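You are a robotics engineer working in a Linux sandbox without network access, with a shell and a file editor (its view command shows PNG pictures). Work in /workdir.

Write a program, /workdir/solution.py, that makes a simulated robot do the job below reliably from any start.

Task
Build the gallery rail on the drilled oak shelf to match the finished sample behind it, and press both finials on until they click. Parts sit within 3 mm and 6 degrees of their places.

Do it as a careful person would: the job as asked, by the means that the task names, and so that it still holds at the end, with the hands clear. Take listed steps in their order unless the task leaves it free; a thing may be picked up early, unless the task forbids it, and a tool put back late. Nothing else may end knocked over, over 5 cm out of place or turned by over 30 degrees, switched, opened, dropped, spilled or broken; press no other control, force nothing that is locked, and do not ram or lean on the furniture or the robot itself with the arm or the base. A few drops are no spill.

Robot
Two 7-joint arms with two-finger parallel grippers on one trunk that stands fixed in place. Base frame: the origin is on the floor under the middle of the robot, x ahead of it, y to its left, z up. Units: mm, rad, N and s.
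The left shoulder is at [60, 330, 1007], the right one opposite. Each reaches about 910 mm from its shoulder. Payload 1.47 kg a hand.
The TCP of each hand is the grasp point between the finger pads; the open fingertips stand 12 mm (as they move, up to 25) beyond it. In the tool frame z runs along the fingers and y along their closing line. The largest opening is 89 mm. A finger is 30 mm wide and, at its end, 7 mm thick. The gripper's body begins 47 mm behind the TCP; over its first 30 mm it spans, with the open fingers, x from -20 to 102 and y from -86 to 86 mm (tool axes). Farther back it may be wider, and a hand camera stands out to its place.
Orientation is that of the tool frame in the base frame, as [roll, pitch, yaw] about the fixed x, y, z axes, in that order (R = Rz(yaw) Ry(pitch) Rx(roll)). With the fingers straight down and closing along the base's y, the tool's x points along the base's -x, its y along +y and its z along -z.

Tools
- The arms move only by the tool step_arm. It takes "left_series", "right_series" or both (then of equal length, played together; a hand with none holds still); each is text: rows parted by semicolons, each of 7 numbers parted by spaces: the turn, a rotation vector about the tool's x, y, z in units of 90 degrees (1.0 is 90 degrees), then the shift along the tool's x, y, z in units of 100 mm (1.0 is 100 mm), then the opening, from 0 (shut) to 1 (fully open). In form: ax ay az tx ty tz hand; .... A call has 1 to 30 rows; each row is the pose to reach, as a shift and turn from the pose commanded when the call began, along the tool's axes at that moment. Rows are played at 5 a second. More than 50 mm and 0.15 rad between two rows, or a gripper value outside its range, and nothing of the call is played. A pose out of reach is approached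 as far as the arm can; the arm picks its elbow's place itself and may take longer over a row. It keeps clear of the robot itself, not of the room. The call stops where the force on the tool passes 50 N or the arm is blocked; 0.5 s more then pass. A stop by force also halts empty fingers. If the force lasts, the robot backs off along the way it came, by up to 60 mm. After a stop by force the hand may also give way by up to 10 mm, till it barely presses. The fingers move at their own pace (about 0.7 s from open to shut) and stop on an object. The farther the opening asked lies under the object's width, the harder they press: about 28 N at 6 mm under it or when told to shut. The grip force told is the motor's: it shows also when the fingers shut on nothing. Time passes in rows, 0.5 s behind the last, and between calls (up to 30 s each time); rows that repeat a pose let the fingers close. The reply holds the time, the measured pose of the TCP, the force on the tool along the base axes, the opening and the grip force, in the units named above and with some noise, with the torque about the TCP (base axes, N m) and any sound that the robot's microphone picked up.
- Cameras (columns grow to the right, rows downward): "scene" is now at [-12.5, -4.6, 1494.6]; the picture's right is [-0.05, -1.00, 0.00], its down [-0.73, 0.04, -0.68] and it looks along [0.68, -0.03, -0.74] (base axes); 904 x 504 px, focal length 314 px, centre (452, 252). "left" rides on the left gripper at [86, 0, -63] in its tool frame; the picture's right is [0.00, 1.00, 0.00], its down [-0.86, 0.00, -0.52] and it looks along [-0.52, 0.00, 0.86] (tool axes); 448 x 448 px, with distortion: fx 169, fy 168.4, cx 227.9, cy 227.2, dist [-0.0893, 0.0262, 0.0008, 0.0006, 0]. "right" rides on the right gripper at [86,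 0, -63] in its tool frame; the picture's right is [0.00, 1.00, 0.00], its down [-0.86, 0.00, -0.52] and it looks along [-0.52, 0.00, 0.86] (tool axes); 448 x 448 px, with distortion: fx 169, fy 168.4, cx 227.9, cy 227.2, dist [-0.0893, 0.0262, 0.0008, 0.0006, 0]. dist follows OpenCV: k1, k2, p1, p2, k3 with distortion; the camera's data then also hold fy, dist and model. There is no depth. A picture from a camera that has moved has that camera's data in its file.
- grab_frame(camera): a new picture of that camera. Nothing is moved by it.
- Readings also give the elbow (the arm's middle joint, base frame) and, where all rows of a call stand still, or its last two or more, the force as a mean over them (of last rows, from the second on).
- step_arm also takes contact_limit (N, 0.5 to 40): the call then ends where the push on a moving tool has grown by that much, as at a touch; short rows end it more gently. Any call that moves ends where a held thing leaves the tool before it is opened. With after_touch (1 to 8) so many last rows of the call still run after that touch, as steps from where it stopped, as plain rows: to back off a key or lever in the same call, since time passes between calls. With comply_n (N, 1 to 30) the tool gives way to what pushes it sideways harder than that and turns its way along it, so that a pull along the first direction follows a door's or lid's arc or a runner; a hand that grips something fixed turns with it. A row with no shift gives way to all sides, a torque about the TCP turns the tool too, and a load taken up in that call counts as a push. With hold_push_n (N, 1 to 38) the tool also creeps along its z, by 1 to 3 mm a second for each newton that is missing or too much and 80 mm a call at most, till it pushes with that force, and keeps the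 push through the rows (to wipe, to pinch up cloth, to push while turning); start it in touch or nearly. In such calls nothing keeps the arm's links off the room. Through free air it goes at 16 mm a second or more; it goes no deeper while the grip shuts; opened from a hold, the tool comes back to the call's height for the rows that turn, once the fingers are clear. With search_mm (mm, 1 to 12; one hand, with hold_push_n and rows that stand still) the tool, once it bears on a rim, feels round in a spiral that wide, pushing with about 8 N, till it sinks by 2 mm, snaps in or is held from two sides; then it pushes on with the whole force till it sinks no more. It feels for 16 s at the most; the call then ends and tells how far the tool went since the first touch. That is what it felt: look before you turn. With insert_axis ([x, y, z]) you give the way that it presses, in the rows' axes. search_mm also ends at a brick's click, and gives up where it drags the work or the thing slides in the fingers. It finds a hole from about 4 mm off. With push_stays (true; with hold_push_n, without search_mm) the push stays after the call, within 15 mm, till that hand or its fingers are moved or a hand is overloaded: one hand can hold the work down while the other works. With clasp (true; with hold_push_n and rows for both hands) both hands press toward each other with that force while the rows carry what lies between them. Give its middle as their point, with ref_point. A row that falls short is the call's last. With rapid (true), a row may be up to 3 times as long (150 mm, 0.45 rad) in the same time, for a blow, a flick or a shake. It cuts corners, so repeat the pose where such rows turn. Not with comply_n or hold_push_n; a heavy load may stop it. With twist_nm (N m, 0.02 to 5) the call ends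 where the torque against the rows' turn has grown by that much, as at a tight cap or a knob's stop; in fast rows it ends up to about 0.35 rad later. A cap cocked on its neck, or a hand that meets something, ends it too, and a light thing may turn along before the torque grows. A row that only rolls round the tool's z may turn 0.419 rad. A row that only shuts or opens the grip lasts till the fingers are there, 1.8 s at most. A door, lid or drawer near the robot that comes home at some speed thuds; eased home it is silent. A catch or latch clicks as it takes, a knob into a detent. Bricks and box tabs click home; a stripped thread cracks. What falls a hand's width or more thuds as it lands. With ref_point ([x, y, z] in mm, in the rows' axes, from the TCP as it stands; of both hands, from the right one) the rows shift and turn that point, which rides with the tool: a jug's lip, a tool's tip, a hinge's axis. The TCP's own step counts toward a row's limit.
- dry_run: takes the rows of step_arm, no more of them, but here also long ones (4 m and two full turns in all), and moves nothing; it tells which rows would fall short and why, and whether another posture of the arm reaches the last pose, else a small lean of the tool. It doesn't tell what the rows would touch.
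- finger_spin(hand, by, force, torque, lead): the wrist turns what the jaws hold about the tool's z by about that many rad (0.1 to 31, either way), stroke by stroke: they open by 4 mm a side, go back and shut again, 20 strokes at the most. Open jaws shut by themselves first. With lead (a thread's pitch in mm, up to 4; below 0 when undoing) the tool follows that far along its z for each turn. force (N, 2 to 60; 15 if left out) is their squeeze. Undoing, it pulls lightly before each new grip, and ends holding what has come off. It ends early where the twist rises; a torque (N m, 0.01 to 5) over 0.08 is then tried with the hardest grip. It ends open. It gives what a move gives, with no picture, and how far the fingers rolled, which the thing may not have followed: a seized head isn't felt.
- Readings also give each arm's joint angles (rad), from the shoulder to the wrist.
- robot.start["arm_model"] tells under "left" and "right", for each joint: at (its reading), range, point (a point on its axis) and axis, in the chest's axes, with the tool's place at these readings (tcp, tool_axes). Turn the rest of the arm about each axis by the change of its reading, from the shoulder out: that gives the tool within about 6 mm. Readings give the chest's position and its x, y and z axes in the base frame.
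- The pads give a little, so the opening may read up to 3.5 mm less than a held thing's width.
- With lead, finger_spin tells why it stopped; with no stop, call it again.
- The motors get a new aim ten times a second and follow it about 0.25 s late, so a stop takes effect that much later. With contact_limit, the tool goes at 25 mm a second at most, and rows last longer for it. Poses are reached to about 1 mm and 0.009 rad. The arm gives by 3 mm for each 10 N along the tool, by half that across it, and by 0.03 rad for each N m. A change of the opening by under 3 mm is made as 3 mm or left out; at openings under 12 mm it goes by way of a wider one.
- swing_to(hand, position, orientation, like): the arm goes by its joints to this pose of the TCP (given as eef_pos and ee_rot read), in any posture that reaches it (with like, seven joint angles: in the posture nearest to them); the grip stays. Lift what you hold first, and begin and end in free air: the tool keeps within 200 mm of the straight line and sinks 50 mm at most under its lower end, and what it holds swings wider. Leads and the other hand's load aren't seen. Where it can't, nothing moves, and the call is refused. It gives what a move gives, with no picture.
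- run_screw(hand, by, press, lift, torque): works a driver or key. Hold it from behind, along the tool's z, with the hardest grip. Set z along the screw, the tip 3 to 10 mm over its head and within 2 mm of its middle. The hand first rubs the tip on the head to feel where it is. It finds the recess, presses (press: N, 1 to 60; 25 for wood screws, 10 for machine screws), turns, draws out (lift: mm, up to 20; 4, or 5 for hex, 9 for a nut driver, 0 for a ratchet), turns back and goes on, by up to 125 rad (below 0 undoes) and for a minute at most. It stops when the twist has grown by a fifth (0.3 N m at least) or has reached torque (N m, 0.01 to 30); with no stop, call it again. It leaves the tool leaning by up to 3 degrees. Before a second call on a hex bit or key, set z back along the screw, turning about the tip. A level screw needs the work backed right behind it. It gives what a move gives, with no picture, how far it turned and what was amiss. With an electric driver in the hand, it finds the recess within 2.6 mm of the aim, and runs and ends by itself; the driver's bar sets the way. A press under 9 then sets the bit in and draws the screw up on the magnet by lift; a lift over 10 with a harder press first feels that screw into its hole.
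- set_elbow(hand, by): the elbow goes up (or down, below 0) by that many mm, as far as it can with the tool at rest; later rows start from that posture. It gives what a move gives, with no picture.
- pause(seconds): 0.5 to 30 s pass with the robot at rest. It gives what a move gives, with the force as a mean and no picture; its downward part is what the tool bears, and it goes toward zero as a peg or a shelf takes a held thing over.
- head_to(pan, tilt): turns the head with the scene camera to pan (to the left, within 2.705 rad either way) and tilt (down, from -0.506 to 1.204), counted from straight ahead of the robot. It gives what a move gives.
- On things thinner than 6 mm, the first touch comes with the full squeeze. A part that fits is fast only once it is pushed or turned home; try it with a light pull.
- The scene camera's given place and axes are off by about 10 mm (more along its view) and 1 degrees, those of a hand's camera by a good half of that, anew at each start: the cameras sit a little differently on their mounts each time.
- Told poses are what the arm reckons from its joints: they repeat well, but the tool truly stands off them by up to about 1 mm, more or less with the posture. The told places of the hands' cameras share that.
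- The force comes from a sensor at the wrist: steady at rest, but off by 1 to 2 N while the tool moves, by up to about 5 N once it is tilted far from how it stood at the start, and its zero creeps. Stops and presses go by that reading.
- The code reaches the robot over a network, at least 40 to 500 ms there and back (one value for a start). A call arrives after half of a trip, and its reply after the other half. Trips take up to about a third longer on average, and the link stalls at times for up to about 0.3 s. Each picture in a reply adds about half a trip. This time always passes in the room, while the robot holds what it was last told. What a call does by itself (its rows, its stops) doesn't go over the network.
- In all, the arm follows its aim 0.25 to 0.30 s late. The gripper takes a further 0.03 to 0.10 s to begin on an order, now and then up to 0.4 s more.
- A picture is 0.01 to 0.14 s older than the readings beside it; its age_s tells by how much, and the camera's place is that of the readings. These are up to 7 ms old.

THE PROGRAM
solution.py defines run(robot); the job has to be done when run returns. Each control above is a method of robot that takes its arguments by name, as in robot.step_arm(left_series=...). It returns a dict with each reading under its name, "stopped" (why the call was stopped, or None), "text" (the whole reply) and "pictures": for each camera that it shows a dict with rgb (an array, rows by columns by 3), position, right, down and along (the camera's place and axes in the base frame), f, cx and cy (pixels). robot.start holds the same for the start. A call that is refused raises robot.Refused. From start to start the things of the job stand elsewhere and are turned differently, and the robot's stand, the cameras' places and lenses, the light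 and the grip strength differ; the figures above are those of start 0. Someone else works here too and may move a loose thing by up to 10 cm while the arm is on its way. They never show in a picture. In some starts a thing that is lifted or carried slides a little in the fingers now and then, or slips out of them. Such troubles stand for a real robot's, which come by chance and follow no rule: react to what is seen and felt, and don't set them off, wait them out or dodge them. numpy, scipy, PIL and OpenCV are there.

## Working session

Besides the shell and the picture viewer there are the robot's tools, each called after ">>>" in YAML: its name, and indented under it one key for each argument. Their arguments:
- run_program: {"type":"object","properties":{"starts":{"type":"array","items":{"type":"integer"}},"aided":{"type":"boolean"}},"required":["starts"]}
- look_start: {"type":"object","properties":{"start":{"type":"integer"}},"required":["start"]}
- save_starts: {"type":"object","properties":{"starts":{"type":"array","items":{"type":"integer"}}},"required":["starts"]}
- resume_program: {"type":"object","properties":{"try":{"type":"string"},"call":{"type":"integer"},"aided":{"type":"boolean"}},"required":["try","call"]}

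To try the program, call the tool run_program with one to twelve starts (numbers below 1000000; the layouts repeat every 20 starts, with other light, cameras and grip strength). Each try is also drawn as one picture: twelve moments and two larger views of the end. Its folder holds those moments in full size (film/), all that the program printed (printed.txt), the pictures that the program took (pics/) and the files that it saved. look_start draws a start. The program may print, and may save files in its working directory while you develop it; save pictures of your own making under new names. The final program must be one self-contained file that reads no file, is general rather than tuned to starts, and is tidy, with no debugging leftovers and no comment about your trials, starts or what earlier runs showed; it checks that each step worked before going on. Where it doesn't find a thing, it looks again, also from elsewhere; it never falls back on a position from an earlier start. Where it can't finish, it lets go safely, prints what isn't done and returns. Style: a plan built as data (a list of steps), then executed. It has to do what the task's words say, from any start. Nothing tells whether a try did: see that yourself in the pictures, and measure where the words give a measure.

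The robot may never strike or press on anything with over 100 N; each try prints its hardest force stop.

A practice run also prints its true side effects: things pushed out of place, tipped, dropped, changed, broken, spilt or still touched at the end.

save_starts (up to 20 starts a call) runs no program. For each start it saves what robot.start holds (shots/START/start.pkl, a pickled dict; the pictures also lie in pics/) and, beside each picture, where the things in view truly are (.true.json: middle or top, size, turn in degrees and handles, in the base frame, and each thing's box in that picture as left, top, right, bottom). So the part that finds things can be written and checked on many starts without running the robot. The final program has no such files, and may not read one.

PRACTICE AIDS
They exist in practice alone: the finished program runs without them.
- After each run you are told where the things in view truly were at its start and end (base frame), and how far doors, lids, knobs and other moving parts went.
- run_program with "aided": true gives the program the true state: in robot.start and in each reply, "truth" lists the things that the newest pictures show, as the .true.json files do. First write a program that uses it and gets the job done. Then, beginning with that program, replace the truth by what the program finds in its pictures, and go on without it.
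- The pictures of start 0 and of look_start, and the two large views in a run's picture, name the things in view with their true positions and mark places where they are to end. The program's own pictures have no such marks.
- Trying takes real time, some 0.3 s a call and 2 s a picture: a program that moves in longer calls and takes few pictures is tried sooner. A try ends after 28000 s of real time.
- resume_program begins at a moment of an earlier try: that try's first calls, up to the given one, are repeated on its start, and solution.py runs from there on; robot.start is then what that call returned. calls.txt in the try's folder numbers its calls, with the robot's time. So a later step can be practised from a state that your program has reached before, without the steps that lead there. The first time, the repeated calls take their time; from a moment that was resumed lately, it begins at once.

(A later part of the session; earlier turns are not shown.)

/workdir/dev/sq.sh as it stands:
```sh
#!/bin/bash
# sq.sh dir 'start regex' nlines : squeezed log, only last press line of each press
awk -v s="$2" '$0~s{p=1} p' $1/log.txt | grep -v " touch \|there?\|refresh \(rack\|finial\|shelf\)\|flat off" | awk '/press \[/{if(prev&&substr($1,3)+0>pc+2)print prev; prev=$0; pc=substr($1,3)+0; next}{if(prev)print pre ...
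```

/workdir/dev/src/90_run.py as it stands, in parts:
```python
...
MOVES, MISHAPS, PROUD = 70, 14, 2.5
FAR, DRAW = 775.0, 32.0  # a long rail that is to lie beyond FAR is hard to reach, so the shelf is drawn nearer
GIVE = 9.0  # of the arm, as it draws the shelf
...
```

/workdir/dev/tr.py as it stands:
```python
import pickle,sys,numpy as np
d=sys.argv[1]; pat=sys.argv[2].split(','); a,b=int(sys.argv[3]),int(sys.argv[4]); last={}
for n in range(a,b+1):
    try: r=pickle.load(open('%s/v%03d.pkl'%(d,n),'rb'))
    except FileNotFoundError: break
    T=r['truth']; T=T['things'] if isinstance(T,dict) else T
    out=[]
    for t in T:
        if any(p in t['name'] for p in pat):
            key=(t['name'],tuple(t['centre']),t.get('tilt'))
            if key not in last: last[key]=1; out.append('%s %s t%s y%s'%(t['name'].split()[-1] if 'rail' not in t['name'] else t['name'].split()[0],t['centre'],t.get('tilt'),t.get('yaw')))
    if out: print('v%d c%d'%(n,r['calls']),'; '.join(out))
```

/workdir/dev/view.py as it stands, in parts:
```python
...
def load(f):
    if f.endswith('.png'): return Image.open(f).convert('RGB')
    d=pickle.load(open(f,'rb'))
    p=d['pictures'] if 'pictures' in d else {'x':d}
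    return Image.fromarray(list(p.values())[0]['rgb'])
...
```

>>> run_program:
  starts: [310,330,350,370,390,314,334,354,303,323,266,270]
  aided: true

```text
start 310: the program ran to its end; ended at 1231 s after 686 calls; force stops 0; side effects: none; picture: runs/038_start310/film.png
truly, at the start (base frame, mm): drilled oak shelf middle [762.0, 59.0, 751.0], turned 83.0 degrees; turned spindle middle [676.0, 421.0, 781.0], turned -90.0 degrees; turned spindle middle [676.0, 385.0, 781.0], turned -90.0 degrees; turned spindle middle [676.0, 349.0, 781.0], turned -90.0 degrees; turned spindle middle [676.0, 313.0, 781.0], turned -90.0 degrees; turned spindle middle [724.0, 421.0, 781.0], turned -90.0 degrees; turned spindle middle [724.0, 385.0, 781.0], turned -90.0 degrees; turned spindle middle [724.0, 349.0, 781.0], turned -90.0 degrees; turned spindle middle [724.0, 313.0, 781.0], turned -90.0 degrees; dark corner post middle [676.0, 457.0, 788.0], turned -90.0 degrees; short top rail middle [741.0, -253.0, 747.0], turned -102.0 degrees; dark corner post middle [724.0, 457.0, 788.0], turned -90.0 degrees; short top rail middle [704.0, -343.0, 747.0], turned -95.0 degrees; long top rail middle [570.0, 107.0, 747.0], turned -93.0 degrees; dark finial middle [586.0, -249.0, 752.0], turned -66.0 degrees; dark finial middle [547.0, -208.0, 752.0], turned -105.0 degrees
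truly, at the end (base frame, mm): drilled oak shelf middle [731.0, 62.0, 751.0], turned 83.0 degrees; turned spindle middle [806.0, 162.0, 784.0], turned -149.0 degrees; turned spindle middle [797.0, 90.0, 784.0], turned -156.0 degrees; turned spindle middle [650.0, -109.0, 784.0], turned -176.0 degrees; turned spindle middle [694.0, 248.0, 784.0], turned -108.0 degrees; turned spindle middle [788.0, 19.0, 784.0], turned -166.0 degrees; turned spindle middle [780.0, -53.0, 784.0], turned -166.0 degrees; short top rail middle [709.0, -117.0, 814.0], turned 83.0 degrees; dark corner post middle [815.0, 233.0, 791.0], turned -177.0 degrees; short top rail middle [753.0, 241.0, 814.0], turned 83.0 degrees; long top rail middle [793.0, 54.0, 814.0], turned -97.0 degrees; dark finial middle [815.0, 233.0, 833.0], turned -38.0 degrees; dark finial middle [771.0, -124.0, 833.0], turned -140.0 degrees
Mishap: the long rail stands proud.

start 330: the program ran to its end; ended at 1449 s after 747 calls; force stops 0; side effects: none; picture: runs/038_start330/film.png
truly, at the start (base frame, mm): drilled oak shelf middle [762.0, 59.0, 751.0], turned 83.0 degrees; turned spindle middle [676.0, 421.0, 781.0], turned -90.0 degrees; turned spindle middle [676.0, 385.0, 781.0], turned -90.0 degrees; turned spindle middle [676.0, 349.0, 781.0], turned -90.0 degrees; turned spindle middle [676.0, 313.0, 781.0], turned -90.0 degrees; turned spindle middle [724.0, 421.0, 781.0], turned -90.0 degrees; turned spindle middle [724.0, 385.0, 781.0], turned -90.0 degrees; turned spindle middle [724.0, 349.0, 781.0], turned -90.0 degrees; turned spindle middle [724.0, 313.0, 781.0], turned -90.0 degrees; dark corner post middle [676.0, 457.0, 788.0], turned -90.0 degrees; short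 top rail middle [741.0, -253.0, 747.0], turned -102.0 degrees; dark corner post middle [724.0, 457.0, 788.0], turned -90.0 degrees; short top rail middle [704.0, -343.0, 747.0], turned -95.0 degrees; long top rail middle [570.0, 107.0, 747.0], turned -93.0 degrees; dark finial middle [586.0, -249.0, 752.0], turned -66.0 degrees; dark finial middle [547.0, -208.0, 752.0], turned -105.0 degrees
truly, at the end (base frame, mm): drilled oak shelf middle [733.0, 64.0, 751.0], turned 82.0 degrees; turned spindle middle [810.0, 162.0, 784.0], turned -141.0 degrees; turned spindle middle [799.0, 90.0, 784.0], turned -156.0 degrees; turned spindle middle [646.0, -105.0, 784.0], turned -177.0 degrees; turned spindle middle [700.0, 251.0, 784.0], turned -110.0 degrees; turned spindle middle [759.0, 242.0, 784.0], turned -145.0 degrees; turned spindle middle [788.0, 19.0, 784.0], turned -157.0 degrees; turned spindle middle [778.0, -52.0, 784.0], turned -168.0 degrees; short top rail middle [706.0, -114.0, 814.0], turned 82.0 degrees; dark corner post middle [821.0, 233.0, 791.0], turned -178.0 degrees; short top rail middle [759.0, 242.0, 814.0], turned 81.0 degrees; long top rail middle [794.0, 55.0, 814.0], turned 81.0 degrees; dark finial middle [821.0, 233.0, 833.0], turned -33.0 degrees; dark finial middle [767.0, -123.0, 833.0], turned -62.0 degrees
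Mishap: the long rail slipped out of the fingers.
Mishap: the long rail slipped out of the fingers.

start 350: the program ran to its end; ended at 1200 s after 693 calls; force stops 0; side effects: none; picture: runs/038_start350/film.png
truly, at the start (base frame, mm): drilled oak shelf middle [762.0, 59.0, 751.0], turned 83.0 degrees; turned spindle middle [676.0, 421.0, 781.0], turned -90.0 degrees; turned spindle middle [676.0, 385.0, 781.0], turned -90.0 degrees; turned spindle middle [676.0, 349.0, 781.0], turned -90.0 degrees; turned spindle middle [676.0, 313.0, 781.0], turned -90.0 degrees; turned spindle middle [724.0, 421.0, 781.0], turned -90.0 degrees; turned spindle middle [724.0, 385.0, 781.0], turned -90.0 degrees; turned spindle middle [724.0, 349.0, 781.0], turned -90.0 degrees; turned spindle middle [724.0, 313.0, 781.0], turned -90.0 degrees; dark corner post middle [676.0, 457.0, 788.0], turned -90.0 degrees; short top rail middle [741.0, -253.0, 747.0], turned -102.0 degrees; dark corner post middle [724.0, 457.0, 788.0], turned -90.0 degrees; short top rail middle [704.0, -343.0, 747.0], turned -95.0 degrees; long top rail middle [570.0, 107.0, 747.0], turned -93.0 degrees; dark finial middle [586.0, -249.0, 752.0], turned -66.0 degrees; dark finial middle [547.0, -208.0, 752.0], turned -105.0 degrees
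truly, at the end (base frame, mm): drilled oak shelf middle [732.0, 62.0, 751.0], turned 83.0 degrees; turned spindle middle [807.0, 162.0, 784.0], turned -149.0 degrees; turned spindle middle [798.0, 90.0, 784.0], turned -155.0 degrees; turned spindle middle [651.0, -109.0, 784.0], turned -176.0 degrees; turned spindle middle [695.0, 248.0, 784.0], turned -108.0 degrees; turned spindle middle [755.0, 241.0, 784.0], turned -146.0 degrees; turned spindle middle [790.0, 19.0, 784.0], turned -166.0 degrees; turned spindle middle [781.0, -53.0, 784.0], turned -166.0 degrees; short top rail middle [710.0, -117.0, 814.0], turned 83.0 degrees; dark corner post middle [816.0, 233.0, 791.0], turned -176.0 degrees; short top rail middle [755.0, 241.0, 814.0], turned 83.0 degrees; long top rail middle [794.0, 54.0, 814.0], turned -97.0 degrees; dark finial middle [816.0, 233.0, 833.0], turned -18.0 degrees; dark finial middle [772.0, -124.0, 833.0], turned -11.0 degrees
Mishap: the short rail slipped out of the fingers.
Mishap: the short rail slipped out of the fingers.

start 370: the program ran to its end; ended at 1047 s after 600 calls; force stops 0; side effects: none; picture: runs/038_start370/film.png
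truly, at the start (base frame, mm): drilled oak shelf middle [762.0, 59.0, 751.0], turned 83.0 degrees; turned spindle middle [676.0, 421.0, 781.0], turned -90.0 degrees; turned spindle middle [676.0, 385.0, 781.0], turned -90.0 degrees; turned spindle middle [676.0, 349.0, 781.0], turned -90.0 degrees; turned spindle middle [676.0, 313.0, 781.0], turned -90.0 degrees; turned spindle middle [724.0, 421.0, 781.0], turned -90.0 degrees; turned spindle middle [724.0, 385.0, 781.0], turned -90.0 degrees; turned spindle middle [724.0, 349.0, 781.0], turned -90.0 degrees; turned spindle middle [724.0, 313.0, 781.0], turned -90.0 degrees; dark corner post middle [676.0, 457.0, 788.0], turned -90.0 degrees; short top rail middle [741.0, -253.0, 747.0], turned -102.0 degrees; dark corner post middle [724.0, 457.0, 788.0], turned -90.0 degrees; short top rail middle [704.0, -343.0, 747.0], turned -95.0 degrees; long top rail middle [570.0, 107.0, 747.0], turned -93.0 degrees; dark finial middle [586.0, -249.0, 752.0], turned -66.0 degrees; dark finial middle [547.0, -208.0, 752.0], turned -105.0 degrees
truly, at the end (base frame, mm): drilled oak shelf middle [731.0, 63.0, 751.0], turned 83.0 degrees; turned spindle middle [806.0, 162.0, 784.0], turned -148.0 degrees; turned spindle middle [797.0, 91.0, 784.0], turned -155.0 degrees; turned spindle middle [649.0, -109.0, 784.0], turned -177.0 degrees; turned spindle middle [694.0, 249.0, 784.0], turned -108.0 degrees; turned spindle middle [788.0, 19.0, 784.0], turned -166.0 degrees; turned spindle middle [779.0, -52.0, 784.0], turned -165.0 degrees; short top rail middle [709.0, -116.0, 814.0], turned 83.0 degrees; dark corner post middle [815.0, 233.0, 791.0], turned -176.0 degrees; short top rail middle [753.0, 241.0, 814.0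], turned 83.0 degrees; long top rail middle [793.0, 55.0, 814.0], turned -97.0 degrees; dark finial middle [815.0, 233.0, 833.0], turned -34.0 degrees; dark finial middle [770.0, -124.0, 833.0], turned -128.0 degrees

start 390: the program ran to its end; ended at 1206 s after 656 calls; force stops 0; side effects: none; picture: runs/038_start390/film.png
truly, at the start (base frame, mm): drilled oak shelf middle [762.0, 59.0, 751.0], turned 83.0 degrees; turned spindle middle [676.0, 421.0, 781.0], turned -90.0 degrees; turned spindle middle [676.0, 385.0, 781.0], turned -90.0 degrees; turned spindle middle [676.0, 349.0, 781.0], turned -90.0 degrees; turned spindle middle [676.0, 313.0, 781.0], turned -90.0 degrees; turned spindle middle [724.0, 421.0, 781.0], turned -90.0 degrees; turned spindle middle [724.0, 385.0, 781.0], turned -90.0 degrees; turned spindle middle [724.0, 349.0, 781.0], turned -90.0 degrees; turned spindle middle [724.0, 313.0, 781.0], turned -90.0 degrees; dark corner post middle [676.0, 457.0, 788.0], turned -90.0 degrees; short top rail middle [741.0, -253.0, 747.0], turned -102.0 degrees; dark corner post middle [724.0, 457.0, 788.0], turned -90.0 degrees; short top rail middle [704.0, -343.0, 747.0], turned -95.0 degrees; long top rail middle [570.0, 107.0, 747.0], turned -93.0 degrees; dark finial middle [586.0, -249.0, 752.0], turned -66.0 degrees; dark finial middle [547.0, -208.0, 752.0], turned -105.0 degrees
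truly, at the end (base frame, mm): drilled oak shelf middle [733.0, 63.0, 751.0], turned 82.0 degrees; turned spindle middle [790.0, 19.0, 784.0], turned -155.0 degrees; turned spindle middle [780.0, -53.0, 784.0], turned -167.0 degrees; turned spindle middle [650.0, -108.0, 784.0], turned -176.0 degrees; turned spindle middle [697.0, 249.0, 784.0], turned -109.0 degrees; turned spindle middle [757.0, 241.0, 784.0], turned -147.0 degrees; turned spindle middle [809.0, 162.0, 784.0], turned -147.0 degrees; turned spindle middle [799.0, 90.0, 784.0], turned -156.0 degrees; short top rail middle [709.0, -116.0, 814.0], turned 83.0 degrees; dark corner post middle [818.0, 233.0, 791.0], turned -177.0 degrees; short top rail middle [757.0, 242.0, 814.0], turned 83.0 degrees; long top rail middle [795.0, 55.0, 814.0], turned -97.0 degrees; dark finial middle [818.0, 233.0, 833.0], turned -33.0 degrees; dark finial middle [771.0, -124.0, 833.0], turned -120.0 degrees
Mishap: the fingers did not get hold of the short rail.

start 314: the program ran to its end; ended at 1360 s after 716 calls; force stops 0; side effects: none; picture: runs/038_start314/film.png
truly, at the start (base frame, mm): drilled oak shelf middle [767.0, 3.0, 751.0], turned 100.0 degrees; turned spindle middle [676.0, 371.0, 781.0], turned -90.0 degrees; turned spindle middle [676.0, 335.0, 781.0], turned -90.0 degrees; turned spindle middle [676.0, 299.0, 781.0], turned -90.0 degrees; turned spindle middle [676.0, 263.0, 781.0], turned -90.0 degrees; turned spindle middle [724.0, 371.0, 781.0], turned -90.0 degrees; turned spindle middle [724.0, 335.0, 781.0], turned -90.0 degrees; turned spindle middle [724.0, 299.0, 781.0], turned -90.0 degrees; turned spindle middle [724.0, 263.0, 781.0], turned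 -90.0 degrees; dark corner post middle [676.0, 407.0, 788.0], turned -90.0 degrees; short top rail middle [749.0, -309.0, 747.0], turned -92.0 degrees; dark corner post middle [724.0, 407.0, 788.0], turned -90.0 degrees; short top rail middle [725.0, -376.0, 747.0], turned -91.0 degrees; long top rail middle [564.0, -8.0, 747.0], turned -98.0 degrees; dark finial middle [595.0, -256.0, 752.0], turned -71.0 degrees; dark finial middle [580.0, -339.0, 752.0], turned -121.0 degrees
truly, at the end (base frame, mm): drilled oak shelf middle [747.0, -6.0, 751.0], turned 106.0 degrees; turned spindle middle [817.0, -24.0, 784.0], turned -83.0 degrees; turned spindle middle [797.0, 45.0, 784.0], turned -162.0 degrees; turned spindle middle [796.0, -179.0, 784.0], turned 155.0 degrees; turned spindle middle [738.0, -195.0, 784.0], turned -94.0 degrees; turned spindle middle [836.0, -93.0, 784.0], turned 155.0 degrees; turned spindle middle [778.0, 115.0, 784.0], turned -153.0 degrees; turned spindle middle [641.0, 151.0, 784.0], turned -44.0 degrees; dark corner post middle [855.0, -163.0, 791.0], turned 177.0 degrees; short top rail middle [698.0, 167.0, 814.0], turned 106.0 degrees; short top rail middle [796.0, -179.0, 814.0], turned 106.0 degrees; long top rail middle [807.0, 11.0, 814.0], turned -74.0 degrees; dark finial middle [758.0, 184.0, 833.0], turned -66.0 degrees; dark finial middle [855.0, -163.0, 833.0], turned -161.0 degrees
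Mishap: the fingers did not get hold of the finial.

start 334: the program ran to its end; ended at 1223 s after 681 calls; force stops 0; side effects: none; picture: runs/038_start334/film.png
truly, at the start (base frame, mm): drilled oak shelf middle [767.0, 3.0, 751.0], turned 100.0 degrees; turned spindle middle [676.0, 371.0, 781.0], turned -90.0 degrees; turned spindle middle [676.0, 335.0, 781.0], turned -90.0 degrees; turned spindle middle [676.0, 299.0, 781.0], turned -90.0 degrees; turned spindle middle [676.0, 263.0, 781.0], turned -90.0 degrees; turned spindle middle [724.0, 371.0, 781.0], turned -90.0 degrees; turned spindle middle [724.0, 335.0, 781.0], turned -90.0 degrees; turned spindle middle [724.0, 299.0, 781.0], turned -90.0 degrees; turned spindle middle [724.0, 263.0, 781.0], turned -90.0 degrees; dark corner post middle [676.0, 407.0, 788.0], turned -90.0 degrees; short top rail middle [749.0, -309.0, 747.0], turned -92.0 degrees; dark corner post middle [724.0, 407.0, 788.0], turned -90.0 degrees; short top rail middle [725.0, -376.0, 747.0], turned -91.0 degrees; long top rail middle [564.0, -8.0, 747.0], turned -98.0 degrees; dark finial middle [595.0, -256.0, 752.0], turned -71.0 degrees; dark finial middle [580.0, -339.0, 752.0], turned -121.0 degrees
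truly, at the end (base frame, mm): drilled oak shelf middle [746.0, -6.0, 751.0], turned 106.0 degrees; turned spindle middle [816.0, -24.0, 784.0], turned -63.0 degrees; turned spindle middle [796.0, 45.0, 784.0], turned -163.0 degrees; turned spindle middle [796.0, -179.0, 784.0], turned 156.0 degrees; turned spindle middle [739.0, -196.0, 784.0], turned -94.0 degrees; turned spindle middle [836.0, -93.0, 784.0], turned 154.0 degrees; turned spindle middle [776.0, 115.0, 784.0], turned -153.0 degrees; turned spindle middle [696.0, 166.0, 784.0], turned -152.0 degrees; turned spindle middle [639.0, 150.0, 784.0], turned -44.0 degrees; dark corner post middle [856.0, -162.0, 791.0], turned 177.0 degrees; short top rail middle [696.0, 167.0, 814.0], turned 106.0 degrees; short top rail middle [796.0, -179.0, 814.0], turned 106.0 degrees; long top rail middle [806.0, 11.0, 814.0], turned -74.0 degrees; dark finial middle [756.0, 184.0, 833.0], turned -61.0 degrees; dark finial middle [856.0, -162.0, 833.0], turned -163.0 degrees

start 354: the program ran to its end; ended at 1392 s after 644 calls; force stops 0; side effects: none; picture: runs/038_start354/film.png
truly, at the start (base frame, mm): drilled oak shelf middle [767.0, 3.0, 751.0], turned 100.0 degrees; turned spindle middle [676.0, 371.0, 781.0], turned -90.0 degrees; turned spindle middle [676.0, 335.0, 781.0], turned -90.0 degrees; turned spindle middle [676.0, 299.0, 781.0], turned -90.0 degrees; turned spindle middle [676.0, 263.0, 781.0], turned -90.0 degrees; turned spindle middle [724.0, 371.0, 781.0], turned -90.0 degrees; turned spindle middle [724.0, 335.0, 781.0], turned -90.0 degrees; turned spindle middle [724.0, 299.0, 781.0], turned -90.0 degrees; turned spindle middle [724.0, 263.0, 781.0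], turned -90.0 degrees; dark corner post middle [676.0, 407.0, 788.0], turned -90.0 degrees; short top rail middle [749.0, -309.0, 747.0], turned -92.0 degrees; dark corner post middle [724.0, 407.0, 788.0], turned -90.0 degrees; short top rail middle [725.0, -376.0, 747.0], turned -91.0 degrees; long top rail middle [564.0, -8.0, 747.0], turned -98.0 degrees; dark finial middle [595.0, -256.0, 752.0], turned -71.0 degrees; dark finial middle [580.0, -339.0, 752.0], turned -121.0 degrees
truly, at the end (base frame, mm): drilled oak shelf middle [745.0, -3.0, 751.0], turned 104.0 degrees; turned spindle middle [731.0, -193.0, 784.0], turned -77.0 degrees; turned spindle middle [702.0, 171.0, 784.0], turned -57.0 degrees; turned spindle middle [643.0, 157.0, 784.0], turned -106.0 degrees; turned spindle middle [779.0, 116.0, 784.0], turned -166.0 degrees; turned spindle middle [797.0, 47.0, 784.0], turned -165.0 degrees; turned spindle middle [814.0, -23.0, 784.0], turned -174.0 degrees; turned spindle middle [832.0, -93.0, 784.0], turned -164.0 degrees; dark corner post middle [850.0, -163.0, 791.0], turned 176.0 degrees; short top rail middle [701.0, 171.0, 814.0], turned 104.0 degrees; dark corner post middle [762.0, 187.0, 791.0], turned -116.0 degrees; short top rail middle [790.0, -178.0, 814.0], turned 104.0 degrees; long top rail middle [806.0, 12.0, 814.0], turned -76.0 degrees; dark finial middle [762.0, 187.0, 833.0], turned -59.0 degrees; dark finial middle [850.0, -163.0, 833.0], turned -170.0 degrees

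start 303: the program ran to its end; ended at 1163 s after 617 calls; force stops 0; side effects: none; picture: runs/038_start303/film.png
truly, at the start (base frame, mm): drilled oak shelf middle [729.0, -3.0, 751.0], turned 99.0 degrees; turned spindle middle [676.0, 421.0, 781.0], turned -90.0 degrees; turned spindle middle [676.0, 385.0, 781.0], turned -90.0 degrees; turned spindle middle [676.0, 349.0, 781.0], turned -90.0 degrees; turned spindle middle [676.0, 313.0, 781.0], turned -90.0 degrees; turned spindle middle [724.0, 421.0, 781.0], turned -90.0 degrees; turned spindle middle [724.0, 385.0, 781.0], turned -90.0 degrees; turned spindle middle [724.0, 349.0, 781.0], turned -90.0 degrees; turned spindle middle [724.0, 313.0, 781.0], turned -90.0 degrees; dark corner post middle [676.0, 457.0, 788.0], turned -90.0 degrees; short top rail middle [739.0, -263.0, 747.0], turned -91.0 degrees; dark corner post middle [724.0, 457.0, 788.0], turned -90.0 degrees; short top rail middle [763.0, -344.0, 747.0], turned -60.0 degrees; long top rail middle [551.0, -8.0, 747.0], turned -100.0 degrees; dark finial middle [556.0, -226.0, 752.0], turned -85.0 degrees; dark finial middle [554.0, -267.0, 752.0], turned -83.0 degrees
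truly, at the end (base frame, mm): drilled oak shelf middle [716.0, -6.0, 751.0], turned 100.0 degrees; turned spindle middle [758.0, 112.0, 784.0], turned -121.0 degrees; turned spindle middle [770.0, 41.0, 784.0], turned -159.0 degrees; turned spindle middle [796.0, -101.0, 784.0], turned -169.0 degrees; turned spindle middle [688.0, -193.0, 784.0], turned 170.0 degrees; turned spindle middle [684.0, 172.0, 784.0], turned -111.0 degrees; turned spindle middle [625.0, 161.0, 784.0], turned -158.0 degrees; turned spindle middle [783.0, -30.0, 784.0], turned -167.0 degrees; dark corner post middle [808.0, -172.0, 791.0], turned 160.0 degrees; short top rail middle [747.0, -183.0, 814.0], turned 100.0 degrees; dark corner post middle [745.0, 183.0, 791.0], turned -171.0 degrees; short top rail middle [684.0, 172.0, 814.0], turned 100.0 degrees; long top rail middle [776.0, 6.0, 814.0], turned -80.0 degrees; dark finial middle [745.0, 183.0, 833.0], turned -76.0 degrees; dark finial middle [808.0, -172.0, 833.0], turned -9.0 degrees

start 323: the program ran to its end; ended at 1094 s after 639 calls; force stops 0; side effects: none; picture: runs/038_start323/film.png
truly, at the start (base frame, mm): drilled oak shelf middle [729.0, -3.0, 751.0], turned 99.0 degrees; turned spindle middle [676.0, 421.0, 781.0], turned -90.0 degrees; turned spindle middle [676.0, 385.0, 781.0], turned -90.0 degrees; turned spindle middle [676.0, 349.0, 781.0], turned -90.0 degrees; turned spindle middle [676.0, 313.0, 781.0], turned -90.0 degrees; turned spindle middle [724.0, 421.0, 781.0], turned -90.0 degrees; turned spindle middle [724.0, 385.0, 781.0], turned -90.0 degrees; turned spindle middle [724.0, 349.0, 781.0], turned -90.0 degrees; turned spindle middle [724.0, 313.0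, 781.0], turned -90.0 degrees; dark corner post middle [676.0, 457.0, 788.0], turned -90.0 degrees; short top rail middle [739.0, -263.0, 747.0], turned -91.0 degrees; dark corner post middle [724.0, 457.0, 788.0], turned -90.0 degrees; short top rail middle [763.0, -344.0, 747.0], turned -60.0 degrees; long top rail middle [551.0, -8.0, 747.0], turned -100.0 degrees; dark finial middle [556.0, -226.0, 752.0], turned -85.0 degrees; dark finial middle [554.0, -267.0, 752.0], turned -83.0 degrees
truly, at the end (base frame, mm): drilled oak shelf middle [713.0, -6.0, 751.0], turned 100.0 degrees; turned spindle middle [755.0, 111.0, 784.0], turned -121.0 degrees; turned spindle middle [768.0, 40.0, 784.0], turned -159.0 degrees; turned spindle middle [793.0, -101.0, 784.0], turned -168.0 degrees; turned spindle middle [686.0, -194.0, 784.0], turned 171.0 degrees; turned spindle middle [681.0, 171.0, 784.0], turned -111.0 degrees; turned spindle middle [622.0, 160.0, 784.0], turned -158.0 degrees; turned spindle middle [781.0, -31.0, 784.0], turned -169.0 degrees; dark corner post middle [806.0, -172.0, 791.0], turned 163.0 degrees; short top rail middle [745.0, -184.0, 814.0], turned 100.0 degrees; dark corner post middle [742.0, 182.0, 791.0], turned -160.0 degrees; short top rail middle [681.0, 171.0, 814.0], turned 100.0 degrees; long top rail middle [774.0, 5.0, 814.0], turned -80.0 degrees; dark finial middle [742.0, 182.0, 833.0], turned -71.0 degrees; dark finial middle [806.0, -172.0, 833.0], turned -14.0 degrees

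start 266: the program ran to its end; ended at 1085 s after 577 calls; force stops 0; side effects: none; picture: runs/038_start266/film.png
truly, at the start (base frame, mm): drilled oak shelf middle [745.0, 40.0, 751.0], turned -90.0 degrees; turned spindle middle [676.0, 421.0, 781.0], turned -90.0 degrees; turned spindle middle [676.0, 385.0, 781.0], turned -90.0 degrees; turned spindle middle [676.0, 349.0, 781.0], turned -90.0 degrees; turned spindle middle [676.0, 313.0, 781.0], turned -90.0 degrees; turned spindle middle [724.0, 421.0, 781.0], turned -90.0 degrees; turned spindle middle [724.0, 385.0, 781.0], turned -90.0 degrees; turned spindle middle [724.0, 349.0, 781.0], turned -90.0 degrees; turned spindle middle [724.0, 313.0, 781.0], turned -90.0 degrees; dark corner post middle [676.0, 457.0, 788.0], turned -90.0 degrees; short top rail middle [770.0, -212.0, 747.0], turned -86.0 degrees; dark corner post middle [724.0, 457.0, 788.0], turned -90.0 degrees; short top rail middle [686.0, -365.0, 747.0], turned 48.0 degrees; long top rail middle [570.0, -11.0, 747.0], turned -95.0 degrees; dark finial middle [644.0, -253.0, 752.0], turned -89.0 degrees; dark finial middle [562.0, -300.0, 752.0], turned -61.0 degrees
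truly, at the end (base frame, mm): drilled oak shelf middle [745.0, 40.0, 751.0], turned -90.0 degrees; turned spindle middle [745.0, 220.0, 784.0], turned -160.0 degrees; turned spindle middle [805.0, 220.0, 784.0], turned -149.0 degrees; turned spindle middle [683.0, -68.0, 784.0], turned -169.0 degrees; turned spindle middle [683.0, 148.0, 784.0], turned -159.0 degrees; turned spindle middle [683.0, 76.0, 784.0], turned -159.0 degrees; turned spindle middle [683.0, 4.0, 784.0], turned -169.0 degrees; dark corner post middle [683.0, 220.0, 791.0], turned -110.0 degrees; short top rail middle [745.0, -140.0, 814.0], turned -90.0 degrees; dark corner post middle [683.0, -140.0, 791.0], turned -119.0 degrees; short top rail middle [745.0, 220.0, 814.0], turned -90.0 degrees; long top rail middle [683.0, 41.0, 814.0], turned -90.0 degrees; dark finial middle [683.0, -140.0, 833.0], turned -54.0 degrees; dark finial middle [683.0, 220.0, 833.0], turned 26.0 degrees

start 270: the program ran to its end; ended at 1439 s after 716 calls; force stops 0; side effects: none; picture: runs/038_start270/film.png
truly, at the start (base frame, mm): drilled oak shelf middle [762.0, 59.0, 751.0], turned 83.0 degrees; turned spindle middle [676.0, 421.0, 781.0], turned -90.0 degrees; turned spindle middle [676.0, 385.0, 781.0], turned -90.0 degrees; turned spindle middle [676.0, 349.0, 781.0], turned -90.0 degrees; turned spindle middle [676.0, 313.0, 781.0], turned -90.0 degrees; turned spindle middle [724.0, 421.0, 781.0], turned -90.0 degrees; turned spindle middle [724.0, 385.0, 781.0], turned -90.0 degrees; turned spindle middle [724.0, 349.0, 781.0], turned -90.0 degrees; turned spindle middle [724.0, 313.0, 781.0], turned -90.0 degrees; dark corner post middle [676.0, 457.0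, 788.0], turned -90.0 degrees; short top rail middle [741.0, -253.0, 747.0], turned -102.0 degrees; dark corner post middle [724.0, 457.0, 788.0], turned -90.0 degrees; short top rail middle [704.0, -343.0, 747.0], turned -95.0 degrees; long top rail middle [570.0, 107.0, 747.0], turned -93.0 degrees; dark finial middle [586.0, -249.0, 752.0], turned -66.0 degrees; dark finial middle [547.0, -208.0, 752.0], turned -105.0 degrees
truly, at the end (base frame, mm): drilled oak shelf middle [734.0, 62.0, 751.0], turned 82.0 degrees; turned spindle middle [811.0, 161.0, 784.0], turned -142.0 degrees; turned spindle middle [801.0, 90.0, 784.0], turned -157.0 degrees; turned spindle middle [650.0, -107.0, 784.0], turned -176.0 degrees; turned spindle middle [700.0, 249.0, 784.0], turned -109.0 degrees; turned spindle middle [791.0, 18.0, 784.0], turned -167.0 degrees; turned spindle middle [781.0, -53.0, 784.0], turned -168.0 degrees; short top rail middle [710.0, -116.0, 814.0], turned 82.0 degrees; dark corner post middle [820.0, 232.0, 791.0], turned -178.0 degrees; short top rail middle [759.0, 241.0, 814.0], turned 82.0 degrees; long top rail middle [796.0, 54.0, 814.0], turned -98.0 degrees; dark finial middle [820.0, 232.0, 833.0], turned -19.0 degrees; dark finial middle [771.0, -124.0, 833.0], turned -14.0 degrees
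Mishap: the long rail stands proud.
```

```bash
cd /workdir; cp -r dev/src dev/src_v8; for s in 310 270; do echo == $s; dev/sq.sh runs/038_start$s '===== lay the long' 26 170 | grep -v "refresh\|gripped"; done; grep -h "===== lay the long" runs/038*/log.txt | sed 's/  */ /g; s/\[ /[/g' | cut -c1-160
```

```text
== 310
[c461 v85 t834] ===== lay the long rail 2.33 right [570.89 107.19 748. ] [87.16 45.02 0.02] grip [-115.14 0. 30.35] 36.00 -> [793.28 54.93 814.27] [83.02 45.01 -0.1 ]
[c471 v87 t855] in hand [0.27 0.45 1.2 0.16 0.08 -0.26] 0.98 at [613.63 -17.18 758.02]
[c479 v88 t866] put [0. 0.] from [0.18 0.09 20.89 -0.18 -0.14 0.14]
[c481 v88 t872] put at [-0.15 -0.55 3.68 -0.1 -0.14 0.1 ] 20.10
[c484 v88 t876] eased [1.14 -1.45 -0. ] [-1.01 -1.76 3.68 -0.1 -0.14 0.1 ] [-0.6 -0.3 3.5]
[c485 v88 t878] eased [0.28 2.38 0.01] [0.56 -1.27 3.88 -0.02 -0.14 0.18] [-0.3 -0.7 1.5]
[c496 v88 t896] press [90. 0. -15.] [-2.21 -0.36 -6. ] [-0.09 -0.02 2.66] [1.2 -0.1 7.4] 0.00
[c507 v88 t912] press [90. 0. -15.] [-1.91 -0.41 -6. ] [0.11 0.08 2.56] [0.5 -0.4 7.5] 0.00
[c509 v88 t914] TROUBLE the long rail stands proud
[c533 v97 t956] ===== lay the long rail 2.41 right [792.64 55. 814.27] [83.11 45.01 -0.1 ] grip [-115.14 0. 30.35] 36.00 -> [792.64 55. 814.27] [83.11 45.01 -0.1 ]
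[c543 v99 t980] in hand [-0.3 0.48 -1.16 0.16 2.87 -0.23] 0.97 at [612.88 -18.23 759.45]
[c550 v100 t992] put [0. 0.] from [0.19 0.24 21.65 -0.1 -0.17 0.04]
[c552 v100 t997] put at [0.22 -0.09 8.55 0.03 -0.17 -0.08] 20.10
[c555 v100 t1003] put at [0.11 -1.12 0.39 0.12 0.06 -0.11] 20.10
[c558 v100 t1007] eased [1.13 -1.45 0. ] [-0.92 -1.51 -1.01 0.12 0.06 0. ] [0. 1. 2.4]
[c569 v100 t1027] press [90. 0. -15.] [-1.34 -0.6 -6. ] [0.07 0.11 0.06] [-0.9 0.6 7.2] 0.00
[c583 v100 t1052] press [-90. -0. 15.] [-1.75 -0.21 -9. ] [0.16 0.03 -0.14] [-0.4 0.3 8.5] 0.00
[c585 v100 t1054] ===== set a finial on its post 0.28 left [587.44 -248.37 752.77] [-47.36 19.99 0. ] grip [-3.8 -6.57 30.72] 35.00 -> [813.99 233.21 833.05] [-16.83 19.9
[c596 v102 t1078] in hand [0.01 0.11 0.15 0.02 -0.09 0.01] 0.74 at [776.65 330.14 764.53]
[c600 v103 t1086] put [0. 0.] from [-0.35 0.11 15.3 -0.14 0. 0.02]
[c602 v103 t1091] put at [0.35 0.7 1.73 0.06 -0.11 0.02] 18.00
== 270
[c463 v89 t959] ===== lay the long rail 2.22 right [569.8 107.54 747.43] [86.79 44.97 0.01] grip [-115.14 0. 30.35] 36.00 -> [795.21 53.5 814.18] [81.88 44.92 0.08]
[c473 v91 t981] in hand [-0.26 0.06 0.51 0.04 0.08 -0.12] 0.98 at [590.34 89.41 759.09]
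[c477 v92 t989] put [0. 0.] from [0.05 -0.14 20.84 -0.13 -0. -0.06]
[c479 v92 t994] put at [-0.58 -0.44 12.36 -0.22 -0.06 -0.03] 20.00
[c482 v92 t999] put at [0.27 -0.39 6.16 0.19 -0.06 -0.02] 20.00
[c485 v92 t1004] put at [0.99 0.35 6.15 0.24 -0. 0.14] 20.00
[c488 v92 t1009] put at [0.17 1.12 6.31 0.2 0.11 -0.02] 20.00
[c491 v92 t1014] put at [0.17 0.22 6.35 0.2 -0. 0.04] 20.00
[c494 v92 t1018] put at [0.65 -0.31 4.26 0.2 0.34 -0.02] 20.00
[c497 v92 t1023] put at [1.09 0.46 4.58 0.12 0.23 -0.04] 20.00
[c500 v92 t1028] put at [0.28 0.93 5.01 0.16 0.11 -0.06] 20.00
[c505 v92 t1034] put [2. 0.] from [0.21 -1.81 21.05 0.28 -0.01 -0.05]
[c507 v92 t1040] put at [0.22 -2.62 3.49 0.11 -0.18 -0.04] 20.00
[c510 v92 t1045] eased [1.11 -1.47 -0. ] [-0.92 -3.58 3.06 0.11 -0.06 -0.04] [-1. 0.2 3.7]
[c511 v92 t1046] eased [0.33 2.38 0. ] [0.94 -3.34 3.5 0.19 -0.18 -0.02] [-0.2 -0.2 1.6]
[c522 v92 t1068] press [90. 0. -15.] [-1.71 -0.44 -6. ] [-0.09 -0.21 2.54] [0.7 -0.2 7.5] 0.00
[c533 v92 t1086] press [90. 0. -15.] [-1.96 -0.59 -6. ] [0.11 0.19 2.64] [0. -0.2 8.4] 0.00
[c535 v92 t1089] TROUBLE the long rail stands proud
[c559 v101 t1136] ===== lay the long rail 2.28 right [795.08 54.2 814.18] [82.11 44.92 0.08] grip [-115.14 0. 30.35] 36.00 -> [795.08 54.2 814.18] [82.11 44.92 0.08]
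[c569 v103 t1162] in hand [-0.97 0.84 -1.42 0.16 3.05 -0.24] 0.97 at [590.25 89.69 759.82]
[c573 v104 t1170] put [0. 0.] from [-0.07 -0.21 21.32 -0.09 -0.01 -0.06]
[c575 v104 t1176] put at [0.05 -0.21 10.02 -0.09 -0.01 -0.06] 20.00
[c421 v80 t830] ===== lay the long rail 0.25 left [570.5 -11.33 747.87] [-95.01 0.02 -0. ] grip [-0. 0. 27.09] 36.00 -> [682.66 39.61 814.71] [-90.07 0.04 0.09]
[c463 v89 t959] ===== lay the long rail 2.22 right [569.8 107.54 747.43] [86.79 44.97 0.01] grip [-115.14 0. 30.35] 36.00 -> [795.21 53.5 814.18] [81.88 44.92 0
[c559 v101 t1136] ===== lay the long rail 2.28 right [795.08 54.2 814.18] [82.11 44.92 0.08] grip [-115.14 0. 30.35] 36.00 -> [795.08 54.2 814.18] [82.11 44.92 
[c460 v89 t881] ===== lay the long rail 1.07 left [551.44 -8.07 747.69] [-100.17 34.94 -0.02] grip [42.11 -0. 31.16] 36.00 -> [776.61 5.14 814.55] [-79.88 35.03
[c461 v85 t834] ===== lay the long rail 2.33 right [570.89 107.19 748. ] [87.16 45.02 0.02] grip [-115.14 0. 30.35] 36.00 -> [793.28 54.93 814.27] [83.02 45.01 
[c533 v97 t956] ===== lay the long rail 2.41 right [792.64 55. 814.27] [83.11 45.01 -0.1 ] grip [-115.14 0. 30.35] 36.00 -> [792.64 55. 814.27] [83.11 45.01 -0.
[c507 v94 t1004] ===== lay the long rail 1.45 left [564.62 -8.29 748.26] [-98.06 35.02 -0.02] grip [78.11 -0. 31.16] 36.00 -> [807.78 10.5 815.21] [-74.4 35.08 
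[c455 v89 t808] ===== lay the long rail 1.02 left [551.34 -7.24 746.57] [-100.54 35.06 -0.01] grip [42.11 0. 31.16] 36.00 -> [774.49 5.1 813.29] [-79.77 35.08 -
[c447 v85 t856] ===== lay the long rail 2.12 right [570.49 107.82 747.42] [87.02 45.07 0.03] grip [-115.14 0. 30.35] 36.00 -> [794.52 54.54 814.23] [81.33 45.06
[c490 v99 t943] ===== lay the long rail 4.45 left [608.07 80.07 747.41] [-96.16 -0.07 -0.02] grip [-0. -0. 27.09] 36.00 -> [677.63 67.05 824.64] [81.48 -1.04 -0
[c589 v120 t1160] ===== lay the long rail 2.12 right [555.96 123.52 747.27] [90.05 45.02 0.02] grip [115.14 -0. 30.35] 36.00 -> [793.85 55.69 814.23] [81.46 45.
[c507 v92 t942] ===== lay the long rail 1.35 left [564.75 -7.14 746.76] [-98.04 34.8 -0.03] grip [78.11 0. 31.16] 36.00 -> [807.39 10.96 813.03] [-73.87 35.03 -
[c539 v118 t945] ===== lay the long rail 2.43 right [570.02 106.82 747.41] [86.97 45.05 0.01] grip [-115.14 -0. 30.35] 36.00 -> [794.01 54.5 814.23] [83.11 44.9
[c488 v92 t1086] ===== lay the long rail 1.55 left [564.73 -8.48 747.12] [-98.15 35. -0.02] grip [78.11 0. 31.16] 36.00 -> [806.56 10.46 813.95] [-75.94 35.07 -
[c433 v85 t778] ===== lay the long rail 2.30 right [570.13 106.11 746.9 ] [87. 44.98 0.01] grip [-115.14 -0. 30.35] 36.00 -> [792.41 54.36 813.54] [82.91 44.93 
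[c488 v98 t916] ===== lay the long rail 2.29 right [571.44 108.95 748.21] [86.69 45.22 -0.01] grip [-115.14 0. 30.35] 36.00 -> [794.1 55.5 814.58] [82.57 45.15 
```

```bash
cd /workdir; python dev/tr.py runs/038_start310 'long top,short top,post' 87 100 | cut -c1-300; echo; python dev/tr.py runs/038_start270 'long top,short top,post' 91 104 | cut -c1-300; python - <<'E'
import pickle,cv2,numpy as np
ims=[]
for n in (88,89,92,93):
    r=pickle.load(open('/workdir/runs/038_start310/v%03d.pkl'%n,'rb'))
    ims.append(list(r['pictures'].values())[0]['rgb'])
cv2.imwrite('/workdir/dev/v.png',cv2.resize(np.vstack([np.hstack(ims[:2]),np.hstack(ims[2:])]),None,fx=1.4,fy=1.4,interpolation=cv2.INTER_CUBIC)[...,::-1])
E
```

```text
v87 c473 post [771.0, -124.0, 791.0] t0 y-76.0; short [709.0, -117.0, 814.0] t0 y83.0; post [815.0, 233.0, 791.0] t0 y-177.0; short [754.0, 241.0, 814.0] t0 y83.0; long [792.0, 54.0, 861.0] t0 y-97.0
v88 c515 short [709.0, -117.0, 814.0] t1 y83.0; short [754.0, 240.0, 814.0] t0 y83.0; long [792.0, 55.0, 822.0] t3 y-97.0
v98 c543 long [612.0, -19.0, 766.0] t3 y-97.0
v99 c545 long [792.0, 54.0, 862.0] t0 y-97.0
v100 c587 long [793.0, 54.0, 814.0] t0 y-97.0

v91 c475 post [771.0, -125.0, 791.0] t0 y-67.0; short [709.0, -116.0, 814.0] t0 y82.0; post [821.0, 232.0, 791.0] t0 y-178.0; short [760.0, 241.0, 814.0] t0 y82.0; long [796.0, 53.0, 861.0] t0 y-99.0
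v92 c541 post [771.0, -125.0, 791.0] t1 y-68.0; short [709.0, -117.0, 814.0] t1 y82.0; short [759.0, 241.0, 814.0] t0 y82.0; long [797.0, 52.0, 822.0] t3 y-98.0
v102 c569 post [771.0, -124.0, 791.0] t0 y-69.0; long [591.0, 88.0, 766.0] t3 y-97.0
v103 c571 long [795.0, 53.0, 862.0] t0 y-98.0
v104 c609 post [820.0, 232.0, 791.0] t0 y-178.0; long [795.0, 54.0, 814.0] t0 y-98.0
```

View /workdir/dev/v.png

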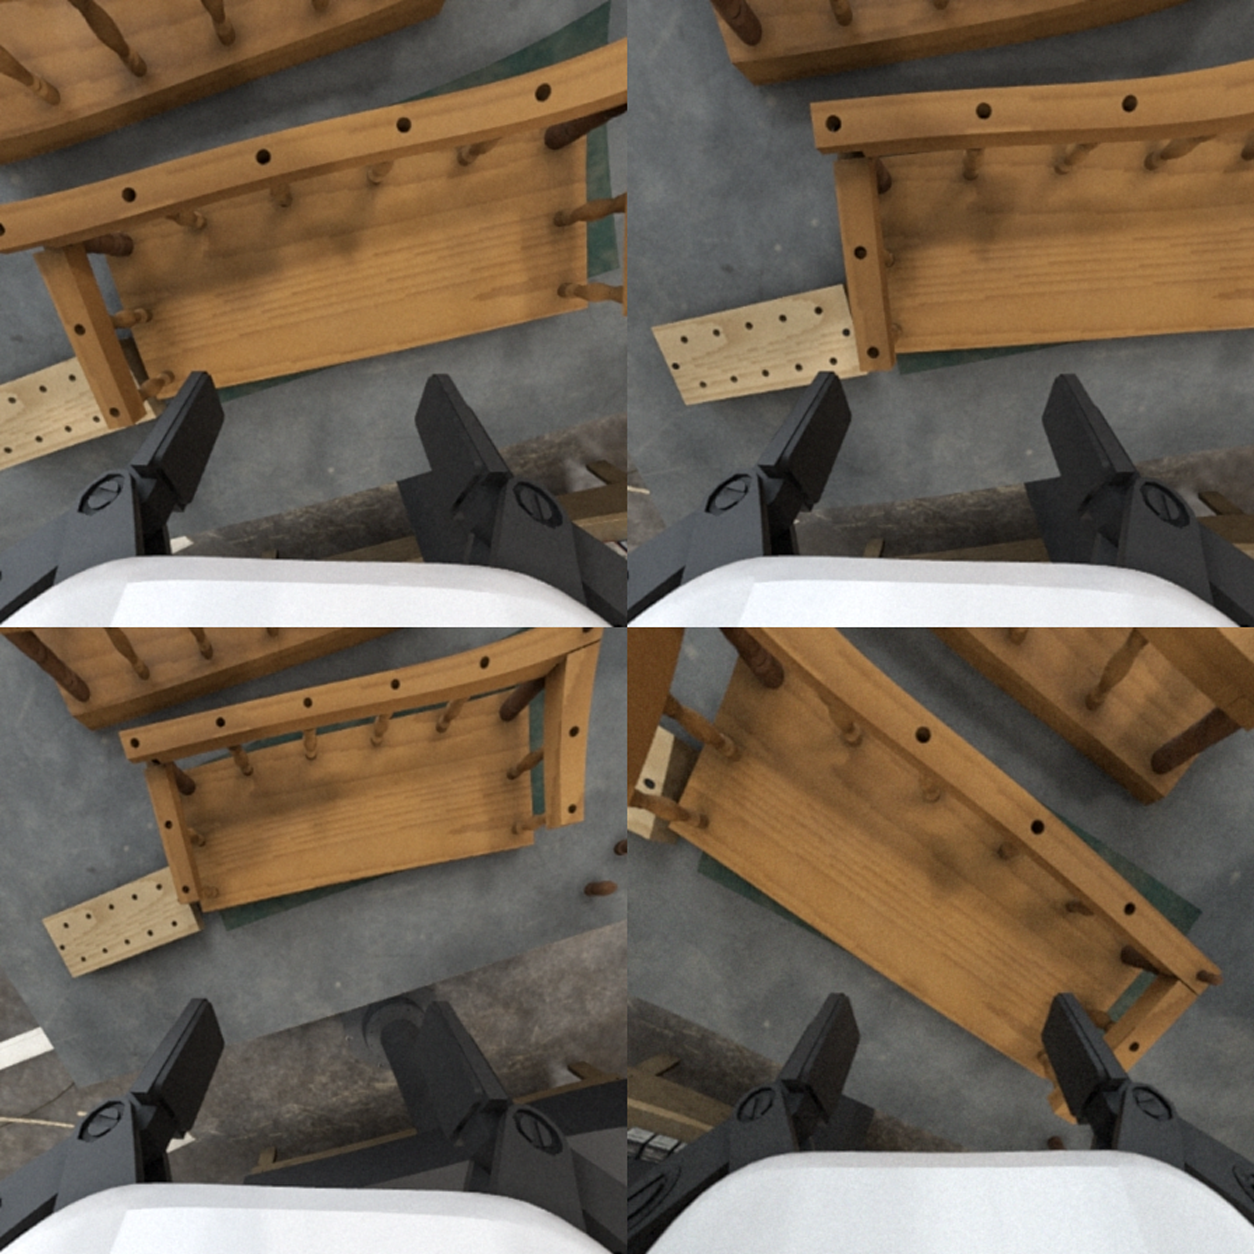

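```bash
cd /workdir; sed -i 's/FAR, DRAW = 775.0, 32.0/FAR, DRAW = 775.0, 36.0/' dev/src/90_run.py; dev/make.sh
```

```text
2004 solution.py
```

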